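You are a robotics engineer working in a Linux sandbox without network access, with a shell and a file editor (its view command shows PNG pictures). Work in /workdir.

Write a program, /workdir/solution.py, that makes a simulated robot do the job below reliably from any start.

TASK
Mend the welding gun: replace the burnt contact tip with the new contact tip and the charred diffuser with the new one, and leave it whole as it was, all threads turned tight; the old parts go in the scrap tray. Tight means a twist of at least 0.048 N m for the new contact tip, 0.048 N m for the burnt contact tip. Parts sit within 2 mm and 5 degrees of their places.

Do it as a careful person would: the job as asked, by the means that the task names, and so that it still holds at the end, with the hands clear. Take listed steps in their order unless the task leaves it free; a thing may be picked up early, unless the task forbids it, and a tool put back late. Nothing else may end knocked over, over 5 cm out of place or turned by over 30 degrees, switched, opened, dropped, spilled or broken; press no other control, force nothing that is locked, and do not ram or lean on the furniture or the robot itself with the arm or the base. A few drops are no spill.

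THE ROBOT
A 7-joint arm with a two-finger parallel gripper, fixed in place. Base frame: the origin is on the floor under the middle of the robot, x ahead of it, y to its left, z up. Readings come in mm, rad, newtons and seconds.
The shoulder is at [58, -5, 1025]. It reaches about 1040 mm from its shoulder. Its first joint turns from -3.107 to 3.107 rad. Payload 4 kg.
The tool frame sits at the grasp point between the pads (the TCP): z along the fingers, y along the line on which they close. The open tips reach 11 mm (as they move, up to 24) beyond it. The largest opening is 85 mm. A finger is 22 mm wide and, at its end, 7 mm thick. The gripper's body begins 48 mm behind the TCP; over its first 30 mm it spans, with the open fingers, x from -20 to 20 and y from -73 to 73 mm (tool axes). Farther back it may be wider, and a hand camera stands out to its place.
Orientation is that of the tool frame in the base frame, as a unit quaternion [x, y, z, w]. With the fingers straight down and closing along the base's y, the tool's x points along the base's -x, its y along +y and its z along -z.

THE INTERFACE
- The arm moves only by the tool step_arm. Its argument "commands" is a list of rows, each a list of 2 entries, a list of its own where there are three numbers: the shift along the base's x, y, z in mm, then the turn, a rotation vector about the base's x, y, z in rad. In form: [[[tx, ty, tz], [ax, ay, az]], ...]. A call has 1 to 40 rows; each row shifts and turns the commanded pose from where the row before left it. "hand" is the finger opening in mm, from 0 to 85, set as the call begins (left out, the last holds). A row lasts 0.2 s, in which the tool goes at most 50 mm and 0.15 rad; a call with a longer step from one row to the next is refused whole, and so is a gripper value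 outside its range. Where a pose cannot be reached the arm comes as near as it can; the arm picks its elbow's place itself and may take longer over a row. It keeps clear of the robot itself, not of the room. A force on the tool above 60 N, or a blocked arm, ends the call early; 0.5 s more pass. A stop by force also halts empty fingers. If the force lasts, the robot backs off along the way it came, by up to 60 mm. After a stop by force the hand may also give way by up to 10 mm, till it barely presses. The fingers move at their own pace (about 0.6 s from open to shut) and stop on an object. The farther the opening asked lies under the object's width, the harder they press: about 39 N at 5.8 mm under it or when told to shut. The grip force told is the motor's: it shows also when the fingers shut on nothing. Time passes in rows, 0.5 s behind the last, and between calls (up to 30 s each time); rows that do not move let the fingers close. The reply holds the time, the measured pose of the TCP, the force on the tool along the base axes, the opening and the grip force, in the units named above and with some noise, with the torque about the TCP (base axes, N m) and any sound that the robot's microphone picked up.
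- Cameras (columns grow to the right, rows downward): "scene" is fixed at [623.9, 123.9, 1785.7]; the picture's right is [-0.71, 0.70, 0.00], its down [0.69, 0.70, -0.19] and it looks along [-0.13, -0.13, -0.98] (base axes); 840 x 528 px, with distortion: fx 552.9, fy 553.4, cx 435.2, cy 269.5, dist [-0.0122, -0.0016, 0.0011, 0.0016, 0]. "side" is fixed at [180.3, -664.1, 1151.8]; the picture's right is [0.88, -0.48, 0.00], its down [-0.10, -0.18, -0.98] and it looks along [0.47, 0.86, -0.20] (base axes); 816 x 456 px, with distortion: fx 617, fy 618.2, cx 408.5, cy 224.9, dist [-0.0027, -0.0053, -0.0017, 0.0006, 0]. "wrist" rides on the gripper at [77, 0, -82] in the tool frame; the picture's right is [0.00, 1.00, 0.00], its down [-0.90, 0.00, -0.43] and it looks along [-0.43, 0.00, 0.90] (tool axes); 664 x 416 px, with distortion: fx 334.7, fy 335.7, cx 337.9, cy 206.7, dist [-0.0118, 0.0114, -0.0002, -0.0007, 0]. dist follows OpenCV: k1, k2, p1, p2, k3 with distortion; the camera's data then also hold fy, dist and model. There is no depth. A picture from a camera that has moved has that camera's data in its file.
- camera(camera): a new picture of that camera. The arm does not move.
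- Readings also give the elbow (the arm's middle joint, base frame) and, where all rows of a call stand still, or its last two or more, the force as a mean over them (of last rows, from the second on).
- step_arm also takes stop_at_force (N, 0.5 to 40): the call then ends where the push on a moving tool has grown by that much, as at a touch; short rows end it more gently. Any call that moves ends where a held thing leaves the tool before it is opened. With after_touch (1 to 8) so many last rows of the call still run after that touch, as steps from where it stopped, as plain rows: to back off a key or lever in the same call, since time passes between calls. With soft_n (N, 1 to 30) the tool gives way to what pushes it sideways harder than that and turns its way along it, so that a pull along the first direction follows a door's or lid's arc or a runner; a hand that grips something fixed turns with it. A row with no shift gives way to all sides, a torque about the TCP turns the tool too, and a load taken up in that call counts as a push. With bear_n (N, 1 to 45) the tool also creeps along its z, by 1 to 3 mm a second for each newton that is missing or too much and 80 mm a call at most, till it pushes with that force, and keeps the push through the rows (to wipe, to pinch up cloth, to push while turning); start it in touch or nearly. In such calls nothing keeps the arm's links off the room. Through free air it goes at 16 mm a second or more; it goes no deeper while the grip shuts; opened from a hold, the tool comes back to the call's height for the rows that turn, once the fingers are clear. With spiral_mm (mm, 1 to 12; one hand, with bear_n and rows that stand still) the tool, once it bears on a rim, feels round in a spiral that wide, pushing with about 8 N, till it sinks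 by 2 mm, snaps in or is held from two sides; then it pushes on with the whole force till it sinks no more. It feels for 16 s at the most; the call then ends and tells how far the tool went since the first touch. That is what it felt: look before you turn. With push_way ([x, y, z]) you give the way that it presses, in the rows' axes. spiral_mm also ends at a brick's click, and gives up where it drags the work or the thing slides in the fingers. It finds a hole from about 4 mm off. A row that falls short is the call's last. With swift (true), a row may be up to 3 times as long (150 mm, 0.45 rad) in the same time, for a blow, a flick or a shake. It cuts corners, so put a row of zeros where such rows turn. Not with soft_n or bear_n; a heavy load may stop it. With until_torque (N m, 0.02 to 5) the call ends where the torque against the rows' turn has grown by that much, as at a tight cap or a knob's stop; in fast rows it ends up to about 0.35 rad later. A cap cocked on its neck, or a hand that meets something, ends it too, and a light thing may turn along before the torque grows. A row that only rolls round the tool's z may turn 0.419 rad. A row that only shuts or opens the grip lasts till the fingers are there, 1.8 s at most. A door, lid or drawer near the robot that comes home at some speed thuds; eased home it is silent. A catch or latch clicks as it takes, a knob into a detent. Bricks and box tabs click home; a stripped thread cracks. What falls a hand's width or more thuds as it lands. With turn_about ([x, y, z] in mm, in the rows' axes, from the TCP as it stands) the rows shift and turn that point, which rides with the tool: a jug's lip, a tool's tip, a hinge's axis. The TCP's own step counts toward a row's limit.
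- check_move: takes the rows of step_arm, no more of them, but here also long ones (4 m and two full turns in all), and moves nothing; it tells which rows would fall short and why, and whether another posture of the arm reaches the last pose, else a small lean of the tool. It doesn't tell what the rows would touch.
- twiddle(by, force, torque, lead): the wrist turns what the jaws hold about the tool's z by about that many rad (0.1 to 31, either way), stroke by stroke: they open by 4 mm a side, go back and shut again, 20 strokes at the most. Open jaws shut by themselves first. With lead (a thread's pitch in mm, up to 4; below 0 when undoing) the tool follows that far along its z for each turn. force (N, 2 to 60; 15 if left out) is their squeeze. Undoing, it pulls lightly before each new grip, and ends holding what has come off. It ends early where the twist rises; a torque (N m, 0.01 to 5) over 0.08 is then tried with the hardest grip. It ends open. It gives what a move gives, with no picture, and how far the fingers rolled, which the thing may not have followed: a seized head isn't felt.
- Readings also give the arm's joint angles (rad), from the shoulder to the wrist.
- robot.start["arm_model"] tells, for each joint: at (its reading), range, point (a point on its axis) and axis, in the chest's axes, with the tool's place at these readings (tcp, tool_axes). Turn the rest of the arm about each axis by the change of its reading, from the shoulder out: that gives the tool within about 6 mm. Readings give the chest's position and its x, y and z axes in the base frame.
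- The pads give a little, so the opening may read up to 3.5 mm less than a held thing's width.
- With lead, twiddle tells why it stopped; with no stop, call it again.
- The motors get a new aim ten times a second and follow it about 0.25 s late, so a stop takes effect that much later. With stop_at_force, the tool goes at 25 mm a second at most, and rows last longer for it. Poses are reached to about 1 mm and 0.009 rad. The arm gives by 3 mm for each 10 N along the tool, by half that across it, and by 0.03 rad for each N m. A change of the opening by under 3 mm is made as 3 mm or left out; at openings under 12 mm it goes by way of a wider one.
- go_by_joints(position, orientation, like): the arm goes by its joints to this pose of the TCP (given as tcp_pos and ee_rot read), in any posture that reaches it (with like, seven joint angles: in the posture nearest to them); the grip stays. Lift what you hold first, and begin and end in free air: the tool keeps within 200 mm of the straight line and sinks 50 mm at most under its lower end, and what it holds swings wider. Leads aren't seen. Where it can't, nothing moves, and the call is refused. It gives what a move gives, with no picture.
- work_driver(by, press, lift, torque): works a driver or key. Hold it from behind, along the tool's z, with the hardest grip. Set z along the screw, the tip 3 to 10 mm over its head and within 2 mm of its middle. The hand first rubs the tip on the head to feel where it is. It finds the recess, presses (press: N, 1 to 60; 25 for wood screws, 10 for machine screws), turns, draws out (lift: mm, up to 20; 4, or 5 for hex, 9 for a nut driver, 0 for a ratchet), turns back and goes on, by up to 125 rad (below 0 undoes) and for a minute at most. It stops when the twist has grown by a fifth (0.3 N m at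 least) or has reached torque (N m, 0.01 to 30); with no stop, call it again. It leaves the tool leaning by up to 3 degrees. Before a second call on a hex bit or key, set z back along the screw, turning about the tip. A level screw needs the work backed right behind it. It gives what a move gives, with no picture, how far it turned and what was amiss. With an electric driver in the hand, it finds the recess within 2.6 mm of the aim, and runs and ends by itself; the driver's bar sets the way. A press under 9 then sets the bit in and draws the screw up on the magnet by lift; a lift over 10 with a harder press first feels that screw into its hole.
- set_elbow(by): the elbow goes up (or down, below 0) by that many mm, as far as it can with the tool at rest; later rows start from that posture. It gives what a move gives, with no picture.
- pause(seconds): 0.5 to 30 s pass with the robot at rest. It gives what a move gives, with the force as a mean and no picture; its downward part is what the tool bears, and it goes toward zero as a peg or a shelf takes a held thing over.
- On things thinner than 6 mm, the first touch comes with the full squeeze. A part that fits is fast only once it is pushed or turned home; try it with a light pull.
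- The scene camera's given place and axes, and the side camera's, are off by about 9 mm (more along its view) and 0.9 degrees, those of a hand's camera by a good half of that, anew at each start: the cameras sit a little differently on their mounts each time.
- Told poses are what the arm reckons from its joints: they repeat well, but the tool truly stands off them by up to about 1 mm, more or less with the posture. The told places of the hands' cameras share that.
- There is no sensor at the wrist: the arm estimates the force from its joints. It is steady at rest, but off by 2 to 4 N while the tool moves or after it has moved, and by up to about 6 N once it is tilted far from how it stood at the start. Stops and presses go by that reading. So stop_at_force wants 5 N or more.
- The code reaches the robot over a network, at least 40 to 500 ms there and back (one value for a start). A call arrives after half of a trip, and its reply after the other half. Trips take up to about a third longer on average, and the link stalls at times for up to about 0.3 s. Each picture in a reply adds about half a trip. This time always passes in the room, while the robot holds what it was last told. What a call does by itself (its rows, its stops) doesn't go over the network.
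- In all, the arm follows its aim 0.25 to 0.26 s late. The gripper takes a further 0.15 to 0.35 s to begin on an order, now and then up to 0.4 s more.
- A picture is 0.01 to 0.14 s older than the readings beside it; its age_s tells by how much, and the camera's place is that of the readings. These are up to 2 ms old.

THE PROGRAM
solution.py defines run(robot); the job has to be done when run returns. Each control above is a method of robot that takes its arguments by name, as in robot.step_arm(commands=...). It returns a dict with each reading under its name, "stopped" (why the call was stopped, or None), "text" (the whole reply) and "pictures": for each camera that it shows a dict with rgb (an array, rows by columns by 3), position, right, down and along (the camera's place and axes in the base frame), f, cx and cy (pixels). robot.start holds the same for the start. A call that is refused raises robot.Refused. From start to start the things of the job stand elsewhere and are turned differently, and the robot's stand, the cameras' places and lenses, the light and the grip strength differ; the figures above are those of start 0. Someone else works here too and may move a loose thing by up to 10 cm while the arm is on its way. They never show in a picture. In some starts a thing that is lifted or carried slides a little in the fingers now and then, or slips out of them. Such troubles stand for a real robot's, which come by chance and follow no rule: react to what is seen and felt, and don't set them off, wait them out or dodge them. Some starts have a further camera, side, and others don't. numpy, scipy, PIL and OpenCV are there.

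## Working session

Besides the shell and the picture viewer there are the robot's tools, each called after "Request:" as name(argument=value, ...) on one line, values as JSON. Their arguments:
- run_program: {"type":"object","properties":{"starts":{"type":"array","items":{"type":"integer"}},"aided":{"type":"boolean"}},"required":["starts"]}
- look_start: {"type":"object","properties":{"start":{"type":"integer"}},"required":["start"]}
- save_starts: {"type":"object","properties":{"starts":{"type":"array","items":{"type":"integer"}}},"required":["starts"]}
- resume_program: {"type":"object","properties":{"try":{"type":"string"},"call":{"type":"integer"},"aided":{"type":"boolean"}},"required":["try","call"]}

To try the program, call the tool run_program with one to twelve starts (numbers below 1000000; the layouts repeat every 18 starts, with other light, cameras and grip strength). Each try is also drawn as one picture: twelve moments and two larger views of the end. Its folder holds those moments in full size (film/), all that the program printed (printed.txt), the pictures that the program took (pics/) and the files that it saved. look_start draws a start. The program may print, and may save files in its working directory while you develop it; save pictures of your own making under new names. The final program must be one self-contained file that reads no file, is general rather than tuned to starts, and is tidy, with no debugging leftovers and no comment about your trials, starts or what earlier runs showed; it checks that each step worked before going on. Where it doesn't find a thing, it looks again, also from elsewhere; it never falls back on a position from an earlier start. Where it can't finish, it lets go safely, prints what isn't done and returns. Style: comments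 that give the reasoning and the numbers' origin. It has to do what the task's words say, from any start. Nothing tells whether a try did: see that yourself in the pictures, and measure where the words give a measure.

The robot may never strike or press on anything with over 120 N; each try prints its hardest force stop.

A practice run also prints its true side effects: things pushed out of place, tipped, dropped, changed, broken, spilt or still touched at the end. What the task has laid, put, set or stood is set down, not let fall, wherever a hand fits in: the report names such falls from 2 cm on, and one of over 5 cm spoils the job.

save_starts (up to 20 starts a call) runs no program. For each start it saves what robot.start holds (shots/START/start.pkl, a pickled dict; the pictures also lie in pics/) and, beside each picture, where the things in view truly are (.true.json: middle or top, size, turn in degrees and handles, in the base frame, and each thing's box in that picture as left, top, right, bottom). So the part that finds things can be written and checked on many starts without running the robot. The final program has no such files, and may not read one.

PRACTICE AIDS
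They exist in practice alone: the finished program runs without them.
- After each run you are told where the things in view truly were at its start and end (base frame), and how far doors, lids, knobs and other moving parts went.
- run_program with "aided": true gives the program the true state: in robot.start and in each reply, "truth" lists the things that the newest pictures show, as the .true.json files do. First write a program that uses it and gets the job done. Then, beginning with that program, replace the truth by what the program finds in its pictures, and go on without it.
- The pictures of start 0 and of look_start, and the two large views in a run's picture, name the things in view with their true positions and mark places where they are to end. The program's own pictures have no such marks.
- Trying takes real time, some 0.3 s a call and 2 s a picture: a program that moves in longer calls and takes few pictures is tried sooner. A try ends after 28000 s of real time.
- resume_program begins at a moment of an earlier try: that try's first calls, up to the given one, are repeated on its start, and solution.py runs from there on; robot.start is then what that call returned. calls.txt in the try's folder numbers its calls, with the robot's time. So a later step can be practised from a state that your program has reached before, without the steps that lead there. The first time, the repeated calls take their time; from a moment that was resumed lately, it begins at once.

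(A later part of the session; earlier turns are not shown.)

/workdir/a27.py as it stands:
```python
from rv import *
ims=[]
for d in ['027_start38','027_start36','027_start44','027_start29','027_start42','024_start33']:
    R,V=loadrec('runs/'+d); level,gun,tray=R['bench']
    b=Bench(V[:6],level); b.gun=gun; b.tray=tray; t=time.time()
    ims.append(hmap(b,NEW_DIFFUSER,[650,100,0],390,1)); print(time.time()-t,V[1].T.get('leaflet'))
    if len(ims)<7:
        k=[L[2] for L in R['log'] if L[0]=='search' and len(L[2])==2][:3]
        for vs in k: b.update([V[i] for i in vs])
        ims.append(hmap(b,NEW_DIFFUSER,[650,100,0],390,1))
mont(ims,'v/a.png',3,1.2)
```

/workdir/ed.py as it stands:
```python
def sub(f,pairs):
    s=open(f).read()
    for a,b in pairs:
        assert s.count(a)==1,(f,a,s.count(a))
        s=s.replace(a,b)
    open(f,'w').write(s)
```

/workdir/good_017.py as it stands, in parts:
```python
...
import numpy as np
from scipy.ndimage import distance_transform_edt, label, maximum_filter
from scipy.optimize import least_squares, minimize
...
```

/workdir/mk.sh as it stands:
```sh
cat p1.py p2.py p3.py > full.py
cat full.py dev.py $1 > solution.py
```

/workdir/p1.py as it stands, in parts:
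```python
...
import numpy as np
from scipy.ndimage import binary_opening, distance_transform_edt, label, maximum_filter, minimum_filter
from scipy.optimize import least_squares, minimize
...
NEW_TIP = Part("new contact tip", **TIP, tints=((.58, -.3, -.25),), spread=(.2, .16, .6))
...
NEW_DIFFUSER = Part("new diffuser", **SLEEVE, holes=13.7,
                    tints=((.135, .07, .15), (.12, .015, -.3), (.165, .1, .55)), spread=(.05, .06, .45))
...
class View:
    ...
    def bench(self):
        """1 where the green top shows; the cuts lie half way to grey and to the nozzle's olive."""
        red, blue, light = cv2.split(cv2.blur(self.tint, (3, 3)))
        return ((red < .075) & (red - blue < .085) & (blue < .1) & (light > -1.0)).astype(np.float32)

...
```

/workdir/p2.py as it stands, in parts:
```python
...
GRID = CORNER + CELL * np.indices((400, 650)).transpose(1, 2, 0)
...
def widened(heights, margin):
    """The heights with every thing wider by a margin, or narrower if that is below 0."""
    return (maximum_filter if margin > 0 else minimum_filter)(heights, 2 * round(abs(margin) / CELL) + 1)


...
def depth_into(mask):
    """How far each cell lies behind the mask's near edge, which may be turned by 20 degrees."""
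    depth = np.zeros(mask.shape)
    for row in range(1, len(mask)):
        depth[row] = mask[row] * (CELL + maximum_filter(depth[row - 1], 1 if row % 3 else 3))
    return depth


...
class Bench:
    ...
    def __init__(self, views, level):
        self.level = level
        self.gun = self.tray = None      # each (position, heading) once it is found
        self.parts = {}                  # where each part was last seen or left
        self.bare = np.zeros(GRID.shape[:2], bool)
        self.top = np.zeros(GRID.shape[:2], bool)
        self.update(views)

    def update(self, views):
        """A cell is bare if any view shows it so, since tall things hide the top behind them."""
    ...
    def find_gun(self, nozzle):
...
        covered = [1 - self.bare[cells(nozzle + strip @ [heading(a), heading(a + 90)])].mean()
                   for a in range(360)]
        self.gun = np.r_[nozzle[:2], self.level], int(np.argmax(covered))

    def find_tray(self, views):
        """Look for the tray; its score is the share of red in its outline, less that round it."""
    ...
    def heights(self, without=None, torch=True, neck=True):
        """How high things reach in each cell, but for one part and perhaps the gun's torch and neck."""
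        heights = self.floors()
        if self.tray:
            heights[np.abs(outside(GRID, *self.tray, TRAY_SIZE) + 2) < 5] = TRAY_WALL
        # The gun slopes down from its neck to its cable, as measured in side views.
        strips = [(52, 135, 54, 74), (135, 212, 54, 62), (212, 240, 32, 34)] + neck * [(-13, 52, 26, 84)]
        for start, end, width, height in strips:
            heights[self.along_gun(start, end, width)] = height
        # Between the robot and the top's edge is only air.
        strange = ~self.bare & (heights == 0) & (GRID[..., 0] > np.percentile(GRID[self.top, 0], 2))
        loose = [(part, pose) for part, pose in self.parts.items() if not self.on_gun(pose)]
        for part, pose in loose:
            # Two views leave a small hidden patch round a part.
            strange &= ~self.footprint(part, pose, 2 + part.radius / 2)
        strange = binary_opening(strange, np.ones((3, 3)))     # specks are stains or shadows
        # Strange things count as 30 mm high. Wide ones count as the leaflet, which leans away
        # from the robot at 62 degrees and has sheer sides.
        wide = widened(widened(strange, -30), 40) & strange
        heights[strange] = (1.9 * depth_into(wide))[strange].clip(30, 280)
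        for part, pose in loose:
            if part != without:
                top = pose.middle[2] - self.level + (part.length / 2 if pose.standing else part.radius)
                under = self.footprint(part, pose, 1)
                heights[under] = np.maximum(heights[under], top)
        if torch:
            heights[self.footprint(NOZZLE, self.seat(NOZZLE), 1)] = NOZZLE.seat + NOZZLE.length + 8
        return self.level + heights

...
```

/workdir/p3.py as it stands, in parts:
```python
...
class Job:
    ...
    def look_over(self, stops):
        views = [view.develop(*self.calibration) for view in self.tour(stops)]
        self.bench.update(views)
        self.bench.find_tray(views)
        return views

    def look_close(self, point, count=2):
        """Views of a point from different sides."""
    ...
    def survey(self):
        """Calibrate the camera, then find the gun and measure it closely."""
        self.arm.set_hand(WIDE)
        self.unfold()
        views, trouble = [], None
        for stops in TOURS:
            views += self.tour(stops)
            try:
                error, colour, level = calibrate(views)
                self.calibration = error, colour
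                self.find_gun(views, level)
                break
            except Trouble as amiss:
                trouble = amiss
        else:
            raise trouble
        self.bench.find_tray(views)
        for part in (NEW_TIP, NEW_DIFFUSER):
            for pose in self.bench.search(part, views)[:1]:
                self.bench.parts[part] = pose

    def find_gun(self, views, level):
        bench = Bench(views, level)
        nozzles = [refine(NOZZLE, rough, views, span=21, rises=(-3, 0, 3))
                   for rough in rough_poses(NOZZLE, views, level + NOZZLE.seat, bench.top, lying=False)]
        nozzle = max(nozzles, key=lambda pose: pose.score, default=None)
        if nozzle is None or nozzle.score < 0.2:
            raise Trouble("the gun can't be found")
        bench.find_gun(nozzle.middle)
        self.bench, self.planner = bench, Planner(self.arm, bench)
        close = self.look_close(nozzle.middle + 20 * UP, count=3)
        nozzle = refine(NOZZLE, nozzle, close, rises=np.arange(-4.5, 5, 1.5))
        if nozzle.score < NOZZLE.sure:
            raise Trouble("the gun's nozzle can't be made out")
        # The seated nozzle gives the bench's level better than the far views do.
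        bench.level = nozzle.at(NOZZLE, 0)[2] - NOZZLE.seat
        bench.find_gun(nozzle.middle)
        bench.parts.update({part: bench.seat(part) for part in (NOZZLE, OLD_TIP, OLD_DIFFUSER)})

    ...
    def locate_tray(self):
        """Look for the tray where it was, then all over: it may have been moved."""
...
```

View /workdir/v/a.png

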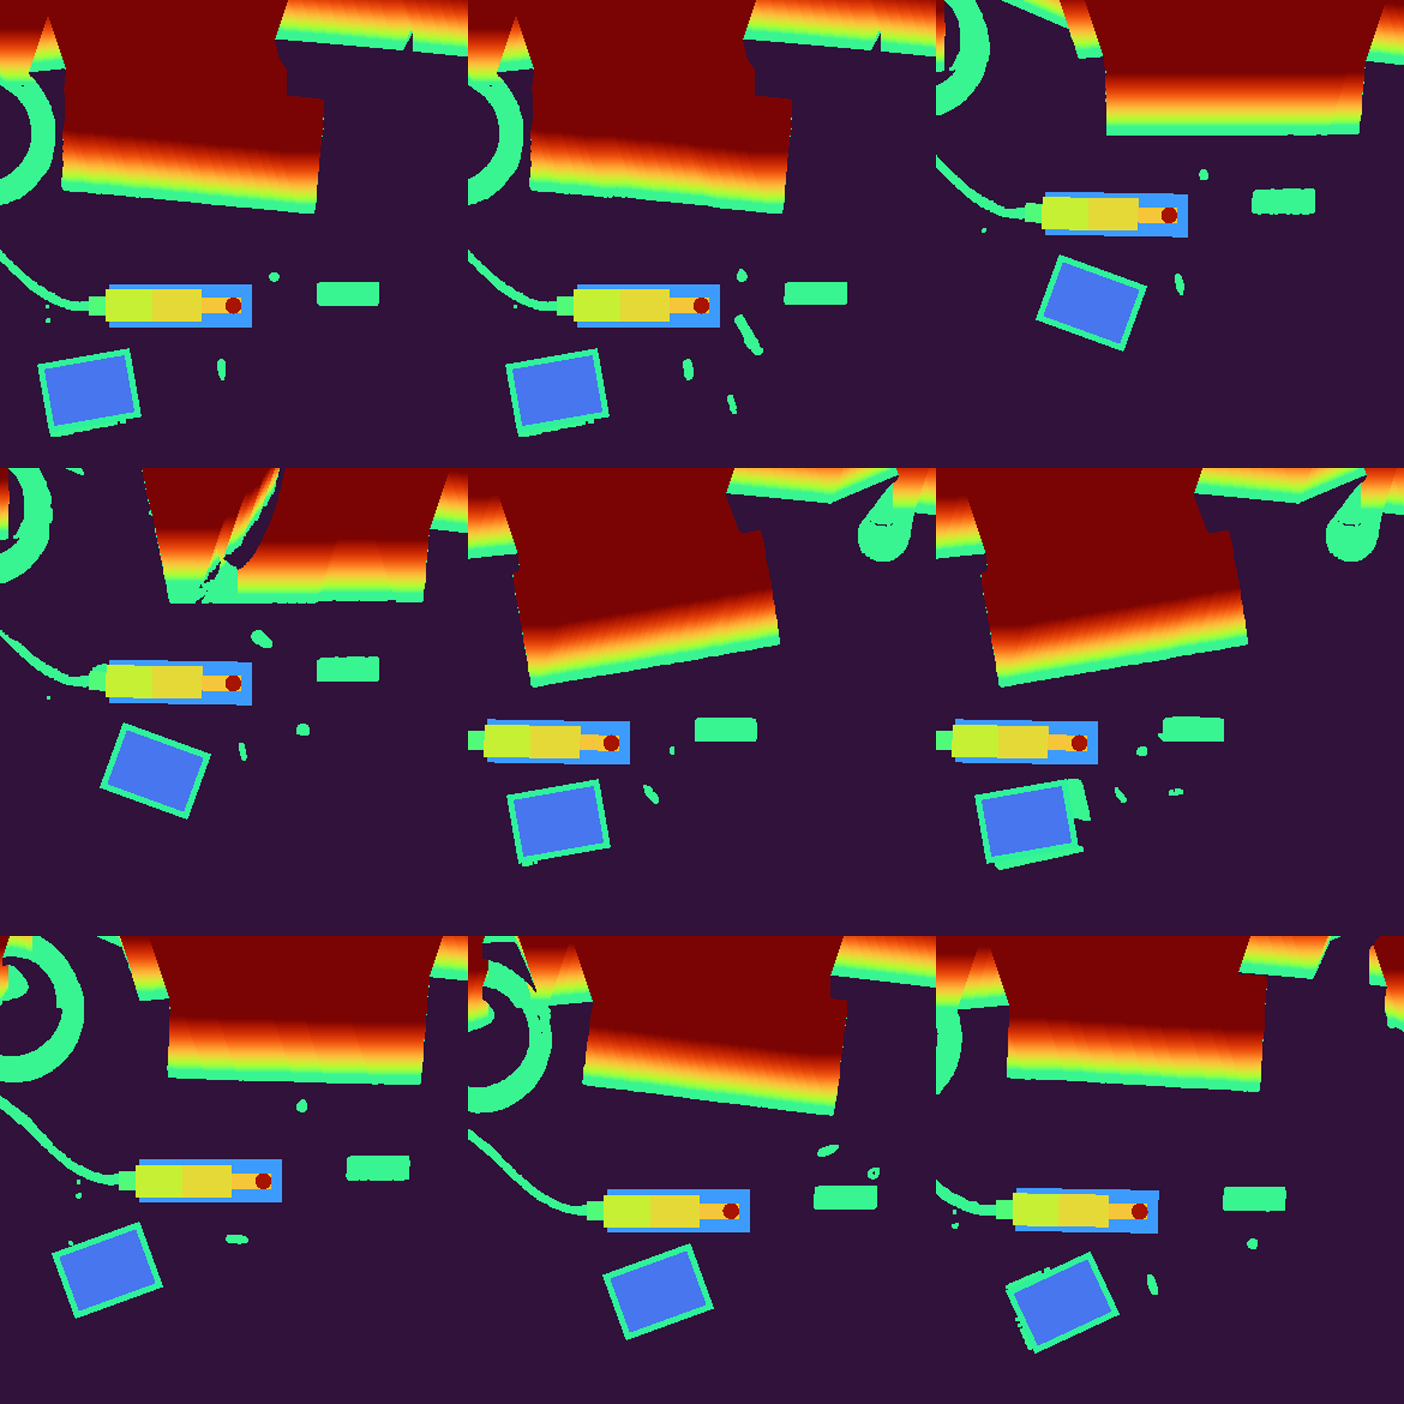

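```bash
cd /workdir && cat > e9.py <<'E'
from ed import sub
sub('p2.py',[
('''        self.top = np.zeros(GRID.shape[:2], bool)
        self.update(views)
''','''        self.top = np.zeros(GRID.shape[:2], bool)
        self.update(views)
        self.covered = ~self.bare        # as seen from high up: from near, shaded print can pass for the top
'''),
('''        strange = ~self.bare & (heights == 0) & (GRID[..., 0] > np.percentile(GRID[self.top, 0], 2))
''','''        unknown = (heights == 0) & (GRID[..., 0] > np.percentile(GRID[self.top, 0], 2))
        strange, covered = unknown & ~self.bare, unknown & self.covered
'''),
('''        strange = binary_opening(strange, np.ones((3, 3)))     # specks are stains or shadows
        # Strange things count as 30 mm high. Wide ones count as the leaflet, which leans away
        # from the robot at 62 degrees and has sheer sides.
        wide = widened(widened(strange, -30), 40) & strange
        heights[strange] = (1.9 * depth_into(wide))[strange].clip(30, 280)
''','''        # Strange things count as 30 mm high, but for specks, which are stains or shadows.
        heights[widened(widened(strange, -2), 2)] = 30
        # Wide ones count as the leaflet, which leans back at 62 degrees and has sheer sides.
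        wide = widened(widened(covered, -30), 40) & covered
        heights[wide] = (1.9 * depth_into(wide))[wide].clip(30, 280)
'''),
])
sub('p1.py',[("import binary_opening, distance_transform_edt","import distance_transform_edt")])
sub('p3.py',[
('''        self.bench.update(views)
        self.bench.find_tray(views)
        return views
''','''        self.bench.update(views)
        self.bench.covered = ~self.bench.bare
        self.bench.find_tray(views)
        return views
'''),
('''        self.bench.find_tray(views)
        for part in (NEW_TIP, NEW_DIFFUSER):
''','''        if not self.bench.find_tray(views):
            self.locate_tray()
        for part in (NEW_TIP, NEW_DIFFUSER):
'''),
('''        bench.find_gun(nozzle.middle)
        self.bench, self.planner''','''        bench.find_gun(nozzle.middle)
        bench.find_tray(views)
        self.bench, self.planner'''),
('''        """Calibrate the camera, then find the gun and measure it closely."""
''','''        """Calibrate the camera, measure the gun closely and see where the other things are."""
'''),
])
E
python e9.py && sh mk.sh && awk 'length>108{print FILENAME":"FNR": "length": "$0}' p1.py p2.py p3.py; python a27.py >/dev/null
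```

```text
p2.py:171: 109:         self.covered = ~self.bare        # as seen from high up: from near, shaded print can pass for the top
```

```bash
cd /workdir && ls && cat mk.sh && wc -l p1.py p2.py p3.py full.py solution.py && awk 'length>108 {print FILENAME": "FNR": "length}' p1.py p2.py p3.py && sed -n 165,176p p2.py
```

```text
a1.py
a10.py
a11.py
a12.py
a13.py
a14.py
a15.py
a16.py
a17.py
a18.py
a19.py
a2.py
a20.py
a21.py
a22.py
a23.py
a24.py
a25.py
a26.py
a27.py
a3.py
a4.py
a5.py
a6.py
a7.py
a8.py
a9.py
cal.py
cal2.py
col.py
data
dev.py
ds.py
e1.py
e2.py
e3.py
e4.py
e5.py
e6.py
e7.py
e8.py
e9.py
ed.py
fing.py
fing2.py
full.py
good_017.py
good_021.py
good_024.py
good_026.py
hg.py
lib0.py
mk.sh
mont.py
mounts.pkl
mounts2.pkl
mounts3.pkl
moved.py
p1.py
p2.py
p3.py
pics
runs
rv.py
shots
solution.py
start0
t1.py
t2.py
t3.py
t4.py
tv.py
v
x1.py
x2.py
x3.py
xd.py
cat p1.py p2.py p3.py > full.py
cat full.py dev.py $1 > solution.py
   416 p1.py
   301 p2.py
   991 p3.py
  1708 full.py
  1786 solution.py
  5202 total
p2.py: 171: 109
        self.level = level
        self.gun = self.tray = None      # each (position, heading) once it is found
        self.parts = {}                  # where each part was last seen or left
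        self.bare = np.zeros(GRID.shape[:2], bool)
        self.top = np.zeros(GRID.shape[:2], bool)
        self.update(views)
        self.covered = ~self.bare        # as seen from high up: from near, shaded print can pass for the top

    def update(self, views):
        """A cell is bare if any view shows it so, since tall things hide the top behind them."""
        votes, count = from_above(views, [view.bench() for view in views], self.level)
        self.bare = (votes > 0.5) | (self.bare & (count < 1.5))
```

```bash
cd /workdir && cat p1.py
```

```text
"""Mend the welding gun: swap its contact tip and its diffuser.

The nozzle is pulled off and stood on the bench, the burnt tip is unscrewed and
the charred diffuser lifted off, both into the scrap tray. The new diffuser goes
on, the new tip is stood in its bore and screwed tight, and the nozzle is pressed
home. Everything is found with the hand's camera, which is calibrated first.

Lengths are in mm, angles in degrees unless a name or comment says otherwise.
"""
import collections
import contextlib
import functools
import itertools
import math
from dataclasses import dataclass

import cv2
import numpy as np
from scipy.ndimage import distance_transform_edt, label, maximum_filter, minimum_filter
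from scipy.optimize import least_squares, minimize
from scipy.spatial.transform import Rotation

UP = np.array([0.0, 0.0, 1.0])


class Trouble(Exception):
    """A step that can't be done; the text says what is amiss."""


# ---------------------------------------------------------------- the things

@dataclass(frozen=True)
class Part:
    """A turned part, measured in close pictures. Its axis runs from foot to head."""
    name: str
    profile: tuple   # (height above the foot, radius) along the outside
    bores: tuple     # radius of the opening in the foot and in the head, 0 for none
    hold: float      # the height at which it is gripped
    seat: float      # how far its foot stands over the bench when it is home on the gun
    travel: float    # how far it has to rise from there to be free of the gun
    started: float   # up to how far over its seat it is properly on, if not yet home
    home: float      # and up to how far over it a part that is home may be measured
    bare_foot: float   # how much of its foot the fingers must leave free to put it on
    tints: tuple     # its colours, in the terms of View.tint
    spread: tuple    # how far light and sheen move them
    sure: float = 0.3    # the score from which a close look is believed; look-alikes reach 2/3 of it
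    holes: float = 0.0   # height of a ring of holes, where only that tells head from foot

    @property
    def length(self):
        return self.profile[-1][0]

    @property
    def radius(self):
        return max(r for _, r in self.profile)

    def likeness(self, tints):
        """From 0 to 1, how much each of these tints looks like the part."""
        away = [(((tints - np.float32(t)) / np.float32(self.spread)) ** 2).sum(-1) for t in self.tints]
        return np.exp(-0.5 * np.min(away, 0))


TIP = dict(profile=((0, 3), (8, 3), (8, 6), (30, 6), (33.5, 4.8), (36, 2.8)),
           bores=(0, 0), hold=22, seat=134, travel=8, started=7, home=3.2, bare_foot=6.5)
SLEEVE = dict(profile=((0, 9.5), (22, 9.5)),
              bores=(7, 7), hold=11, seat=118, travel=24, started=4, home=2, bare_foot=-12)
NEW_TIP = Part("new contact tip", **TIP, tints=((.58, -.3, -.25),), spread=(.2, .16, .6))
OLD_TIP = Part("burnt contact tip", **TIP, tints=((.26, .09, -1.45),), spread=(.17, .09, .5))
# The diffusers' further tints are those in the hand's shade, lying face up, and in the red tray.
NEW_DIFFUSER = Part("new diffuser", **SLEEVE, holes=13.7,
                    tints=((.135, .07, .15), (.12, .015, -.3), (.165, .1, .55)), spread=(.05, .06, .45))
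OLD_DIFFUSER = Part("charred diffuser", **SLEEVE,
                    tints=((.34, -.08, -.85), (.4, -.01, -1.3)), spread=(.14, .1, .55))
# The nozzle is dull metal: it mirrors the bench where it stands and the ceiling where it lies.
NOZZLE = Part("gas nozzle", profile=((0, 12.5), (52, 12.5), (76, 10.5)),
              bores=(10, 8), hold=40, seat=96, travel=74, started=18, home=2, bare_foot=0,
              tints=((.025, -.09, -.55), (.09, -.055, -.45), (.165, -.005, -.3),
                     (.18, .05, .1), (.145, .1, .45)), spread=(.05, .045, .25), sure=0.26)

THREAD_PITCH = 1.25
TRAY_SIZE, TRAY_WALL, TRAY_FLOOR = (150, 110), 28, 4


@dataclass
class Pose:
    """Where a part is: its middle and the unit vector from its foot to its head."""
    middle: np.ndarray
    axis: np.ndarray
    score: float = 0.0

    @property
    def standing(self):
        return abs(self.axis[2]) > 0.7

    def at(self, part, height):
        """The point of the part's axis at that height above its foot."""
        return self.middle + (height - part.length / 2) * self.axis


def unit(v):
    return v / max(np.linalg.norm(v), 1e-9)


def heading(angle):
    return np.array([math.cos(math.radians(angle)), math.sin(math.radians(angle)), 0.0])


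def bearing(v):
    return math.degrees(math.atan2(v[1], v[0]))


# ------------------------------------------------------------------ the hand

def fingertip(opening):
    """How far the tips lie beyond the TCP: they swing on 57 mm links."""
    return math.sqrt(57.15 ** 2 - (opening / 2 - 4.9) ** 2) - 32.6


def finger_boxes(opening):
    """Pads, finger backs and knuckles as (x, y, z) ranges in the tool frame."""
    y, z = opening / 2, fingertip(opening)
    boxes = [((-11, 11), (y, y + 7), (z - 38, z)),
             ((-8, 8), (y, y + 12), (z - 45, z - 6)),
             ((-18, 18), (y, y + 32), (z - 62, z - 36))]
    return boxes + [(x, (-b, -a), z) for x, (a, b), z in boxes]


# --------------------------------------------------------------------- seeing

GREY = (.14, .11)      # the tint of white and grey things


def log_colour(rgb):
    """log red/green, log blue/green and log brightness: gain and cast only shift these."""
    c = np.log(cv2.GaussianBlur(rgb.astype(np.float32), (0, 0), 0.7) + 4)
    return np.dstack([c[..., 0] - c[..., 1], c[..., 2] - c[..., 1], c.mean(2)])


def sample(image, px):
    """The image's values at pixel positions px[..., 2], zero outside of it."""
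    count = px.size // 2
    grid = np.zeros((count // 256 + 1, 256, 2), np.float32)   # remap wants a picture-like map
    grid.reshape(-1, 2)[:count] = px.reshape(-1, 2)
    values = cv2.remap(image, grid, None, cv2.INTER_LINEAR)
    return values.reshape(grid.size // 2, -1)[:count].reshape(px.shape[:-1] + image.shape[2:])


class View:
    """A picture of the hand's camera with the pose of the tool that took it."""

    LENS_AT = np.array([77.0, 0.0, -82.0])   # the camera's nominal place on the tool

    def __init__(self, picture, tcp, tool, opening):
        self.colour = log_colour(picture["rgb"])
        self.glare = self.colour[..., 2] > math.log(248)
        self.tcp, self.tool, self.opening = tcp, tool, opening
        self.lens = np.array([[picture["f"], 0, picture["cx"]],
                              [0, picture.get("fy", picture["f"]), picture["cy"]], [0, 0, 1]])
        self.dist = np.array(picture.get("dist", np.zeros(5)), float)
        self.told_axes = Rotation.from_matrix(np.column_stack(
            [picture["right"], picture["down"], picture["along"]])).as_matrix()
        self.mount(np.zeros(6))

    def mount(self, error):
        """Take account of the mount's error: a shift in tool axes, a turn (rad) in its own."""
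        self.eye = self.tcp + self.tool @ (self.LENS_AT + error[:3])
        self.axes = self.told_axes @ Rotation.from_rotvec(error[3:]).as_matrix()

    def develop(self, error, bench_colour):
        """Work out the tint (colour less the bench's) and which pixels the fingers leave."""
        self.mount(error)
        self.tint = self.colour - bench_colour.astype(np.float32)
        self.tint[self.glare, :2] = GREY     # the camera's cast is lost where it is dazzled
        self.clear = np.ones(self.tint.shape[:2], np.float32)
        for box in finger_boxes(self.opening):
            corners = self.tcp + np.array(list(itertools.product(*box))) @ self.tool.T
            cv2.fillConvexPoly(self.clear, cv2.convexHull(self.project(corners).astype(np.int32)), 0)
        self.clear = cv2.erode(self.clear, np.ones((7, 7)))
        return self

    def usable(self, in_hand):
        """1 where a part can show: between the pads too, if they are holding it."""
        return np.ones_like(self.clear) if in_hand else self.clear

    def project(self, points):
        c = (points - self.eye) @ self.axes
        depth = np.maximum(c[..., 2], 1.0)
        # Far outside the picture the distortion's polynomial would fold points back in.
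        x, y = np.clip(c[..., 0] / depth, -2, 2), np.clip(c[..., 1] / depth, -2, 2)
        k1, k2, p1, p2, k3 = self.dist
        r = x * x + y * y
        g = 1 + r * (k1 + r * (k2 + r * k3))
        u = x * g + 2 * p1 * x * y + p2 * (r + 2 * x * x)
        v = y * g + 2 * p2 * x * y + p1 * (r + 2 * y * y)
        return np.stack([u * self.lens[0, 0] + self.lens[0, 2],
                         v * self.lens[1, 1] + self.lens[1, 2]], -1)

    def bench(self):
        """1 where the green top shows; the cuts lie half way to grey and to the nozzle's olive."""
        red, blue, light = cv2.split(cv2.blur(self.tint, (3, 3)))
        return ((red < .075) & (red - blue < .085) & (blue < .1) & (light > -1.0)).astype(np.float32)

    def backdrop(self):
        """1 on all that a part may lie on: the top, the tray and the gun's bluish plate."""
        red, blue, _ = cv2.split(cv2.blur(self.tint, (3, 3)))
        return np.maximum.reduce([self.bench(), self.red(), np.float32(blue - red > .05)])

    def red(self):
        """1 on the red of the tray and the gun's handle; copper and wood lack its blue."""
        red, blue, _ = cv2.split(self.tint)
        return ((red > .4) & (blue > -.02)).astype(np.float32)


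def bench_colour(views):
    """The median of the greenish pixels: the top's two ratios sum to -.3, grey's to 0."""
    colours = np.concatenate([v.colour[::4, ::4].reshape(-1, 3) for v in views])
    green = colours[colours[:, 0] + colours[:, 1] < -.16]
    if len(green) < 0.05 * len(colours):
        raise Trouble("no bench in view")
    return np.median(green, 0)


# ---------------------------------------------------------------- calibration

class Matches:
    """Spots that two pictures share; the two rays of each must meet."""

    def __init__(self, views):
        self.views = views
        spots = [self.spots(v) for v in views]
        rows = []
        for i, j in itertools.combinations(range(len(views)), 2):
            (px, rays_i, looks_i), (_, rays_j, looks_j) = spots[i], spots[j]
            for best, second in cv2.BFMatcher().knnMatch(looks_i, looks_j, k=2):
                if best.distance < 0.8 * second.distance:
                    a, b = best.queryIdx, best.trainIdx
                    rows.append((i, j, px[a], rays_i[a], rays_j[b]))
        self.columns = [np.array(c) for c in zip(*rows)]
        # The told mount is good to some 10 mm at the bench: wider misses are mismatches.
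        _, miss, depths, sine = self.meet(np.zeros(6))
        keep = (np.abs(miss) < 12) & (depths.min(0) > 150) & (depths.max(0) < 900) & (sine > .15)
        self.columns = [c[keep] for c in self.columns]

    @staticmethod
    def spots(view):
        """SIFT spots, with the contrast evened out so that the bench's mottle counts too."""
        light = view.colour[..., 2]
        even = 128 + 110 * np.tanh((light - cv2.GaussianBlur(light, (0, 0), 12)) / 0.2)
        sift = cv2.SIFT_create(1500, contrastThreshold=0.015, enable_precise_upscale=True)
        keys, looks = sift.detectAndCompute(even.astype(np.uint8), None)
        px = np.array([k.pt for k in keys])
        flat = cv2.undistortPoints(px[:, None], view.lens, view.dist)[:, 0]
        return px, np.column_stack([flat, np.ones(len(flat))]), looks

    def meet(self, error):
        """Per match: the point, the rays' miss in pixels, both depths, their angle's sine."""
        for view in self.views:
            view.mount(error)
        i, j, _, a, b = self.columns
        axes = np.array([v.axes for v in self.views])
        eyes = np.array([v.eye for v in self.views])
        a, b = np.einsum("nij,nj->ni", axes[i], a), np.einsum("nij,nj->ni", axes[j], b)
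        base, normal = eyes[j] - eyes[i], np.cross(a, b)
        sine = np.linalg.norm(normal, axis=1) + 1e-9
        depths = np.array([(np.cross(base, ray) * normal).sum(1) for ray in (b, a)]) / sine ** 2
        miss = (base * normal).sum(1) / sine * self.views[0].lens[0, 0] / np.hypot(*depths)
        return eyes[i] + depths[0][:, None] * a, miss, depths, sine


def shift_by_pads(views, error):
    """Refine the camera's place on the bright side faces of the wide open pads.

    Far spots fix the camera's turn well but its place only to 2 mm. The pads stand
    still in the mean of the pictures, and grips are aimed relative to them.
    """
    light = np.mean([v.colour[..., 2] for v in views], 0)
    inside, outside = [], []
    for side in (-1, 1):
        # The face lies at x = 11, |y| from 43.8 to 48.8, and ends at z = -26.3.
        edges = [((43.8, z), (.3, 0)) for z in np.linspace(-24.3, 3.7, 20)]
        edges += [((48.8, z), (-.3, 0)) for z in np.linspace(-24.3, -2.3, 20)]
        edges += [((y, -26.3), (0, .3)) for y in np.linspace(44.5, 48.1, 14)]
        for (y, z), (dy, dz) in edges:
            inside.append((11, side * (y + dy), z + dz))
            outside.append((11, side * (y - dy), z - dz))
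    view = views[0]
    view.mount(error)

    def contrast(shifts):
        shifts = np.atleast_2d(shifts)[:, None]
        bright, dark = (sample(light, view.project(view.tcp + (np.array(p) - shifts) @ view.tool.T))
                        for p in (inside, outside))
        return np.tanh((bright - dark) / 0.4).mean(1)

    shifts = np.array(list(itertools.product(np.arange(-4.8, 4.9, 0.4), repeat=3)))
    shift, cost = polish(lambda s: -contrast(s)[0], shifts[contrast(shifts).argmax()], [.3] * 3)
    return shift if cost < -0.4 else np.zeros(3)


def polish(cost, start, steps):
    """The nearby minimum of cost and its value; steps are the first trial steps."""
    simplex = np.asarray(start, float) + np.vstack([np.zeros(len(steps)), np.diag(steps)])
    best = minimize(cost, start, method="Nelder-Mead",
                    options=dict(initial_simplex=simplex, xatol=0.03, fatol=1e-3, maxfev=250))
    return best.x, best.fun


def calibrate(views):
    """The mount's error, the bench's colour and its rough height, from a sweep of views."""
    colour, matches = bench_colour(views), Matches(views)
    if len(matches.columns[0]) < 60:
        raise Trouble("too little in view to calibrate the camera")
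    error = np.zeros(6)
    for scale in (3, 1, 0.5):
        error = least_squares(lambda e: matches.meet(e)[1], error, loss="cauchy", f_scale=scale,
                              x_scale=[1, 1, 1, .003, .003, .003]).x
    for _ in range(2):
        error[:3] += shift_by_pads(views, error)
        error[3:] = least_squares(lambda turn: matches.meet(np.r_[error[:3], turn])[1], error[3:],
                                  loss="cauchy", f_scale=0.5, x_scale=.003).x
    points, miss, _, _ = matches.meet(error)
    first, _, px, _, _ = matches.columns
    on_bench = np.zeros(len(px), bool)
    for i, view in enumerate(views):
        green = view.develop(error, colour).bench()
        on_bench[first == i] = sample(green, px[first == i]) > 0.5
    heights = points[on_bench & (np.abs(miss) < 1.5), 2]
    if len(heights) < 10:
        raise Trouble("the bench's height can't be made out")
    crowd = (np.abs(heights[:, None] - heights) < 3).sum(1)
    return error, colour, np.median(heights[np.abs(heights - heights[crowd.argmax()]) < 4])


# ------------------------------------------------------------- fitting a part

def outline(part, pose, eye):
    """The edges of a part as seen from eye: points, and the outward direction at each."""
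    foot = pose.at(part, 0)
    eye_height = (eye - foot) @ pose.axis
    toward = eye - foot - eye_height * pose.axis
    eye_off = np.linalg.norm(toward)
    toward = unit(toward)
    h, r = np.array([(0, 0), *part.profile, (part.length, 0)], float).T
    dh, dr = np.diff(h), np.diff(r)
    # Each face, the two ends among them, is turned to the eye within this angle of its side.
    graze = np.arccos(((dh * r[:-1] + dr * (eye_height - h[:-1])) / (dh * eye_off + 1e-9)).clip(-1, 1))
    rows = []     # height, radius, angle round the axis (rad), and 1 on a ring

    def spread(start, end, length):
        count = max(round(length / 2.4), 1)      # a point every 2.4 mm
        return [start + (end - start) * (k + .5) / count for k in range(count)]

    def ring(height, radius, first, last):
        if (last - first) * radius > 1:
            rows.extend((height, radius, a, 1) for a in spread(first, last, (last - first) * radius))

    for i in range(len(dh)):
        if dh[i] and 0 < graze[i] < math.pi:
            rows += [(h[i] + t * dh[i], r[i] + t * dr[i], graze[i], 0) for t in spread(0, 1, dh[i])]
        if i and dr[i - 1] * dh[i] >= dh[i - 1] * dr[i]:
            # A sharp rim shows wherever a face of it does, a soft bend only against the background.
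            first, last = sorted(graze[i - 1:i + 1])
            ring(h[i], r[i], first if dh[i] and dh[i - 1] else 0, last)
    ring(0, part.bores[0], 0, graze[0])
    ring(part.length, part.bores[1], 0, graze[-1])
    heights, radii, angles, on_ring = np.vstack([rows, np.multiply(rows, [1, 1, -1, 1])]).T
    radial = np.cos(angles)[:, None] * toward + np.sin(angles)[:, None] * np.cross(pose.axis, toward)
    points = foot + heights[:, None] * pose.axis + radii[:, None] * radial
    normals = np.cross(np.where(on_ring[:, None], np.cross(pose.axis, radial), pose.axis), points - eye)
    # Seen from the head's side, a tip's shoulder hides some of its thread.
    shoulder = h[r.argmax()]
    share = (shoulder - heights) / np.maximum(eye_height - heights, 1e-6)
    passing = np.linalg.norm(points + share[:, None] * (eye - points) - pose.at(part, shoulder), axis=1)
    shown = (share <= 0) | (share > 1) | (passing > part.radius)
    return points[shown], (normals / np.linalg.norm(normals, axis=1, keepdims=True))[shown]


def edge_score(part, pose, views, shifts=np.zeros((1, 3)), reach=1.0, in_hand=False):
    """From 0 to 1, how clearly the part's outline shows, for each shift of its pose.

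    Colours are compared `reach` pixels to either side of the outline.
    """
    total, count = np.zeros(len(shifts)), np.zeros(len(shifts))
    for view in views:
        points, normals = outline(part, pose, view.eye)
        step = normals * reach * ((points - view.eye) @ view.axes[:, 2:]) / view.lens[0, 0]
        points = points + shifts[:, None]
        a, b = view.project(points + step), view.project(points - step)
        usable = view.usable(in_hand)
        seen = np.minimum(sample(usable, a), sample(usable, b)) > 0.99
        # Colour ratios change about half as much across an edge as brightness does.
        jump = np.linalg.norm((sample(view.tint, a) - sample(view.tint, b)) * (2, 2, 1), axis=-1)
        total += (seen * jump / (jump + 0.3)).sum(1) / seen.shape[1]
        count += seen.mean(1)
    # An outline that only a few of the views show counts for less.
    return total / np.maximum(count, 0.7 * math.sqrt(len(views) or 1))


def skin(part, pose, eye, heights, angles):
    """Points on a part's side: a row for each height, angles counted from the eye's side."""
    toward = unit(np.cross(pose.axis, np.cross(eye - pose.middle, pose.axis)))
    angles = np.radians(angles)[:, None]
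    radial = np.cos(angles) * toward + np.sin(angles) * np.cross(pose.axis, toward)
    heights = np.asarray(heights, float)[:, None, None]
    radii = np.interp(heights, *zip(*part.profile))
    return pose.at(part, heights) + radii * radial


def skin_tints(part, pose, views, in_hand=False):
    """The tints seen on the side of the part, where no finger is in the way."""
    tints = [np.zeros((0, 3))]
    for view in views:
        heights = np.linspace(.25, .85, 7) * part.length
        px = view.project(skin(part, pose, view.eye, heights, [-40, -20, 0, 20, 40]))
        tints.append(sample(view.tint, px)[sample(view.usable(in_hand), px) > .99])
    return np.concatenate(tints)
```

```bash
cd /workdir && cat p2.py
```

```text
def scored(part, pose, views, in_hand=False):
    """The pose with a score from 0 to 1, which needs both the outline and the colour."""
    tints = skin_tints(part, pose, views, in_hand)
    colour = part.likeness(tints).mean() if len(tints) else 0
    edges = edge_score(part, pose, views, in_hand=in_hand)[0]
    return Pose(pose.middle, pose.axis, edges * math.sqrt(colour))


def hole_depth(part, pose, views):
    """How much darker than their surroundings the spots are where the holes should be."""
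    depths = []
    for view in views:
        heights = part.holes + np.array([-2.5, 0, 2.5])
        px = view.project(skin(part, pose, view.eye, heights, np.arange(-48, 49, 4)))
        if sample(view.clear, px).min() > .99:
            below, ring, above = sample(view.tint, px)[..., 2]
            depths.append((np.minimum(below, above) - ring).max())
    return np.mean(depths or [0])


def refine(part, rough, views, span=4.5, rises=(0,), turns=(0, -7, 7)):
    """The best fitting pose within span of a rough one, near one of these rises and turns."""
    steps = np.arange(-span, span + .1, 1.5)
    shifts = np.array(list(itertools.product(steps, steps, rises)))

    def posed(x):
        axis = rough.axis if rough.standing else heading(bearing(rough.axis) + x[3])
        return Pose(rough.middle + x[:3], axis)

    turns = [0] if rough.standing else turns
    coarse = np.array([edge_score(part, posed(np.r_[0, 0, 0, t]), views, shifts, 1.5) for t in turns])
    turn, shift = np.unravel_index(coarse.argmax(), coarse.shape)
    start = np.r_[shifts[shift], turns[turn]]
    free = np.diag([.5, .5, .5, 2])[[True, True, len(rises) > 1, not rough.standing]]
    x, _ = polish(lambda x: -edge_score(part, posed(start + x @ free), views)[0],
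                  np.zeros(len(free)), np.ones(len(free)))
    return scored(part, posed(start + x @ free), views)


def either_way(part, rough, views):
    """As refine, for a part that was found by its colour and may be the other way round."""
    # A lying diffuser is nearly square from above, so its colour says nothing of its turn.
    turns = range(-90, 90, 12) if part.length < 3 * part.radius else (0, -7, 7)
    one = refine(part, rough, views, span=1.5 * (part.length // 6 + 1), turns=turns)
    other = refine(part, Pose(one.middle, -one.axis), views, span=6)
    if part.holes:
        # A standing part is taken as upright unless the holes speak clearly against it.
        lead = 0.05 if one.standing else 0
        return one if hole_depth(part, one, views) + lead > hole_depth(part, other, views) else other
    return one if one.score + 0.01 * one.standing > other.score else other


def fit_in_hand(part, expected, view):
    """A held part's pose in the tool frame. Between flat pads it can only slide and pivot."""
    def posed(dx, dz, turn):
        axis = Rotation.from_euler("y", turn, degrees=True).apply(expected.axis)
        return Pose(expected.at(part, part.hold) + [dx, 0, dz] - (part.hold - part.length / 2) * axis, axis)

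    def seen(pose):
        return Pose(view.tcp + view.tool @ pose.middle, view.tool @ pose.axis)

    def doubt(dx, dz, turn):
        # One picture shows distance poorly, so a slide has to be borne out by the outline.
        return 0.012 * np.sqrt(0.5 + dx ** 2 + dz ** 2 + (turn / 3) ** 2)

    dx, dz = np.array(list(itertools.product(np.arange(-9, 9.1, 1.0), repeat=2))).T
    shifts = np.column_stack([dx, 0 * dx, dz]) @ view.tool.T
    turns = np.arange(-24, 25, 3)
    coarse = np.array([edge_score(part, seen(posed(0, 0, t)), [view], shifts, 2.0, True) - doubt(dx, dz, t)
                       for t in turns])
    turn, shift = np.unravel_index(coarse.argmax(), coarse.shape)
    x, _ = polish(lambda x: doubt(*x) - edge_score(part, seen(posed(*x)), [view], in_hand=True)[0],
                  [dx[shift], dz[shift], turns[turn]], [.4, .4, 1])
    pose = posed(*x)
    return Pose(pose.middle, pose.axis, scored(part, seen(pose), [view], True).score)


# ------------------------------------------------------- the bench from above

CELL = 2.0
CORNER = np.array([250.0, -600.0])      # the grid covers all that the arm reaches ahead of it
GRID = CORNER + CELL * np.indices((400, 650)).transpose(1, 2, 0)


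def cells(points):
    """The grid indices under these points."""
    index = np.rint((np.asarray(points)[..., :2] - CORNER) / CELL).astype(int)
    return index[..., 0].clip(0, GRID.shape[0] - 1), index[..., 1].clip(0, GRID.shape[1] - 1)


def widened(heights, margin):
    """The heights with every thing wider by a margin, or narrower if that is below 0."""
    return (maximum_filter if margin > 0 else minimum_filter)(heights, 2 * round(abs(margin) / CELL) + 1)


def sunk(points, heights):
    """How far the worst of these points lies under the heights."""
    return (heights[cells(points)] - points[:, 2]).max()


def outside(points, middle, angle, size):
    """How far points lie outside of a turned rectangle; below 0 inside."""
    offset = points[..., :2] - middle[:2]
    return np.maximum(np.abs(offset @ heading(angle)[:2]) - size[0] / 2,
                      np.abs(offset @ heading(angle + 90)[:2]) - size[1] / 2)


def depth_into(mask):
    """How far each cell lies behind the mask's near edge, which may be turned by 20 degrees."""
    depth = np.zeros(mask.shape)
    for row in range(1, len(mask)):
        depth[row] = mask[row] * (CELL + maximum_filter(depth[row - 1], 1 if row % 3 else 3))
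    return depth


def from_above(views, images, height):
    """For each cell at that height, the images' sum and the number of views that see it."""
    points = np.dstack([GRID, np.full(GRID.shape[:2], height)])
    sums = sum(sample(np.dstack([image * view.clear, view.clear]), view.project(points))
               for view, image in zip(views, images))
    return sums[..., 0], sums[..., 1]


def best_boxes(values, size, angles, area, count):
    """Places in area where a rectangle stands out most: (contrast, middle, angle) for each."""
    band = 3 + size[1] / 6
    reach = int((math.hypot(*size) / 2 + 2 * band) / CELL)
    offsets = CELL * (np.indices((2 * reach + 1,) * 2).transpose(1, 2, 0) - reach)
    contrasts = []
    for angle in angles:
        out = outside(offsets, np.zeros(2), angle, size)
        inside, ring = out < 0, (out > 1) & (out < 1 + band)
        contrasts.append(cv2.filter2D(values, -1, inside / inside.sum() - ring / ring.sum()))
    best, which = np.max(contrasts, 0) * area, np.argmax(contrasts, 0)
    peaks = np.argwhere((best == maximum_filter(best, int(size[0] / CELL))) & (best > 0.04))
    peaks = sorted(map(tuple, peaks), key=lambda cell: -best[cell])[:count]
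    return [(best[cell], GRID[cell], angles[which[cell]]) for cell in peaks]


def rough_poses(part, views, level, area, lying=True):
    """Where the views agree on the part's colour and size, standing or lying at that level."""
    # Being unlike the backdrop helps where shade or glare spoil a part's own colour.
    images = [np.maximum(part.likeness(view.tint), 0.4 * (1 - view.backdrop())) for view in views]

    def agreed(height):
        total, count = from_above(views, images, level + height)
        return total / np.maximum(count, 1.5)

    width = 2 * part.radius
    upright = np.mean([agreed(share * part.length) for share in (.3, .5, .7)], 0)
    poses = [Pose(np.r_[xy, level + part.length / 2], UP)
             for _, xy, _ in best_boxes(upright, (.85 * width, .85 * width), [0], area, 5)]
    if lying:
        flat = best_boxes(agreed(part.radius), (.9 * part.length, width), range(0, 180, 12), area, 5)
        poses += [Pose(np.r_[xy, level + part.radius], heading(angle)) for _, xy, angle in flat]
    return poses


class Bench:
    """What is known of the bench: its level, where it is bare, and how high things stand."""

    def __init__(self, views, level):
        self.level = level
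        self.gun = self.tray = None      # each (position, heading) once it is found
        self.parts = {}                  # where each part was last seen or left
        self.bare = np.zeros(GRID.shape[:2], bool)
        self.top = np.zeros(GRID.shape[:2], bool)
        self.update(views)
        self.covered = ~self.bare        # as seen from high up: from near, shaded print can pass for the top

    def update(self, views):
        """A cell is bare if any view shows it so, since tall things hide the top behind them."""
        votes, count = from_above(views, [view.bench() for view in views], self.level)
        self.bare = (votes > 0.5) | (self.bare & (count < 1.5))
        if self.tray and self.bare[outside(GRID, *self.tray, TRAY_SIZE) < -5].mean() > 0.1:
            self.tray = None      # it has been moved
        patches, _ = label((votes > 0.6 * count) & (count > 1.5) | self.top)
        if patches.any():
            largest = np.argwhere(patches == np.bincount(patches[patches > 0]).argmax())
            hull = cv2.convexHull(largest[:, ::-1].astype(np.int32))
            self.top = cv2.fillConvexPoly(self.top.astype(np.uint8), hull, 1).astype(bool)

    def find_gun(self, nozzle):
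        """The gun's plate runs from under the nozzle, 200 mm along its handle."""
        strip = np.array(list(itertools.product(range(40, 200, 5), range(-33, 34, 3))))
        covered = [1 - self.bare[cells(nozzle + strip @ [heading(a), heading(a + 90)])].mean()
                   for a in range(360)]
        self.gun = np.r_[nozzle[:2], self.level], int(np.argmax(covered))

    def find_tray(self, views):
        """Look for the tray; its score is the share of red in its outline, less that round it."""
        total, count = from_above(views, [view.red() for view in views], self.level + TRAY_WALL / 2)
        found = best_boxes(total / np.maximum(count, 1), TRAY_SIZE, range(0, 180, 5), self.top, 1)
        for score, middle, angle in found:
            # With a part of it out of view, the outline would fit in more ways than one.
            if score > 0.6 and (count[outside(GRID, middle, angle, TRAY_SIZE) < 12] > 0.5).mean() > 0.9:
                self.tray = np.r_[middle, self.level], angle
                return True
        return False

    def seat(self, part):
        return Pose(self.gun[0] + (part.seat + part.length / 2) * UP, UP)

    def on_gun(self, pose):
        offset = pose.middle - self.gun[0]
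        return np.hypot(*offset[:2]) < 30 and offset[2] > NOZZLE.seat

    def gap(self, part, pose):
        """How far a part has still to go down to its seat."""
        return pose.middle[2] - self.seat(part).middle[2] if self.on_gun(pose) else math.inf

    def in_tray(self, pose):
        low = pose.middle[2] < self.level + TRAY_WALL
        return low and outside(pose.middle, *self.tray, TRAY_SIZE) < -5

    def along_gun(self, start, end, width):
        """The cells of a strip along the gun, counted from its nozzle."""
        position, angle = self.gun
        return outside(GRID, position + heading(angle) * (start + end) / 2, angle, (end - start, width)) < 0

    def floors(self):
        """The height of what a part may rest on: the top, the gun's 8 mm plate, the tray."""
        heights = np.where(self.along_gun(-31, 207, 72), 8.0, 0.0)
        if self.tray:
            heights[outside(GRID, *self.tray, TRAY_SIZE) < 2] = TRAY_FLOOR
        return heights

    def footprint(self, part, pose, margin):
        size = (2 * part.radius if pose.standing else part.length, 2 * part.radius)
        if pose.standing:
            return np.linalg.norm(GRID - pose.middle[:2], axis=2) < part.radius + margin
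        return outside(GRID, pose.middle, bearing(pose.axis), size) < margin

    def heights(self, without=None, torch=True, neck=True):
        """How high things reach in each cell, but for one part and perhaps the gun's torch and neck."""
        heights = self.floors()
        if self.tray:
            heights[np.abs(outside(GRID, *self.tray, TRAY_SIZE) + 2) < 5] = TRAY_WALL
        # The gun slopes down from its neck to its cable, as measured in side views.
        strips = [(52, 135, 54, 74), (135, 212, 54, 62), (212, 240, 32, 34)] + neck * [(-13, 52, 26, 84)]
        for start, end, width, height in strips:
            heights[self.along_gun(start, end, width)] = height
        # Between the robot and the top's edge is only air.
        unknown = (heights == 0) & (GRID[..., 0] > np.percentile(GRID[self.top, 0], 2))
        strange, covered = unknown & ~self.bare, unknown & self.covered
        loose = [(part, pose) for part, pose in self.parts.items() if not self.on_gun(pose)]
        for part, pose in loose:
            # Two views leave a small hidden patch round a part.
            strange &= ~self.footprint(part, pose, 2 + part.radius / 2)
        # Strange things count as 30 mm high, but for specks, which are stains or shadows.
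        heights[widened(widened(strange, -2), 2)] = 30
        # Wide ones count as the leaflet, which leans back at 62 degrees and has sheer sides.
        wide = widened(widened(covered, -30), 40) & covered
        heights[wide] = (1.9 * depth_into(wide))[wide].clip(30, 280)
        for part, pose in loose:
            if part != without:
                top = pose.middle[2] - self.level + (part.length / 2 if pose.standing else part.radius)
                under = self.footprint(part, pose, 1)
                heights[under] = np.maximum(heights[under], top)
        if torch:
            heights[self.footprint(NOZZLE, self.seat(NOZZLE), 1)] = NOZZLE.seat + NOZZLE.length + 8
        return self.level + heights

    def hides(self, point, eye, heights):
        """Whether the tray's wall or something taller stands between a part and an eye."""
        if self.tray:
            foot = np.r_[point[:2], self.level]
            rim = foot + (eye - foot) * (TRAY_WALL + 10) / (eye - foot)[2]
            if outside(foot, *self.tray, TRAY_SIZE) * outside(rim, *self.tray, TRAY_SIZE) < 0:
                return True
        return sunk(point + np.arange(45, 150, 5)[:, None] * unit(eye - point), heights) > 0

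    def search(self, part, views, near=None):
        """The part's likely poses on the bench or in the tray, the best first."""
        # The leaflet, which has the parts' pictures on it, is told by its rise and left out.
        tall = self.heights(without=part, torch=False) > self.level + 90
        area = self.top & (CELL * distance_transform_edt(~tall) > 50)
        area &= np.linalg.norm(GRID, axis=2) < 920      # beyond this no grip reaches
        if near is not None:
            area &= np.linalg.norm(GRID - near[:2], axis=2) < 130
        floors = self.floors()
        poses = [either_way(part, Pose(rough.middle + floors[cells(rough.middle)] * UP, rough.axis), views)
                 for rough in rough_poses(part, views, self.level, area)]
        # The old parts look much alike, so the places where other parts were made out don't count.
        for other, there in self.parts.items():
            if other != part and there.score > other.sure and not self.on_gun(there):
                taken = self.footprint(other, there, 3)
                poses = [pose for pose in poses if not taken[cells(pose.middle)]]
        return sorted(poses, key=lambda pose: -pose.score)

    def free_spot(self, part):
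        """An open place to put a part, near the gun but with room for the hand all round."""
        open_top = self.top & self.bare & (self.heights(without=part) <= self.level)
        room = CELL * distance_transform_edt(open_top)
        from_gun = np.linalg.norm(GRID - self.gun[0][:2], axis=2)
        # Room counts up to 80 mm, the hand's half width. The camera sticks out 100 mm.
        merit = 10 * room.clip(0, 80) - np.abs(from_gun - 140)
        merit -= 3 * (np.linalg.norm(GRID, axis=2) - 680).clip(0)    # well within reach
        return np.r_[GRID[np.unravel_index(merit.argmax(), merit.shape)], self.level]
```

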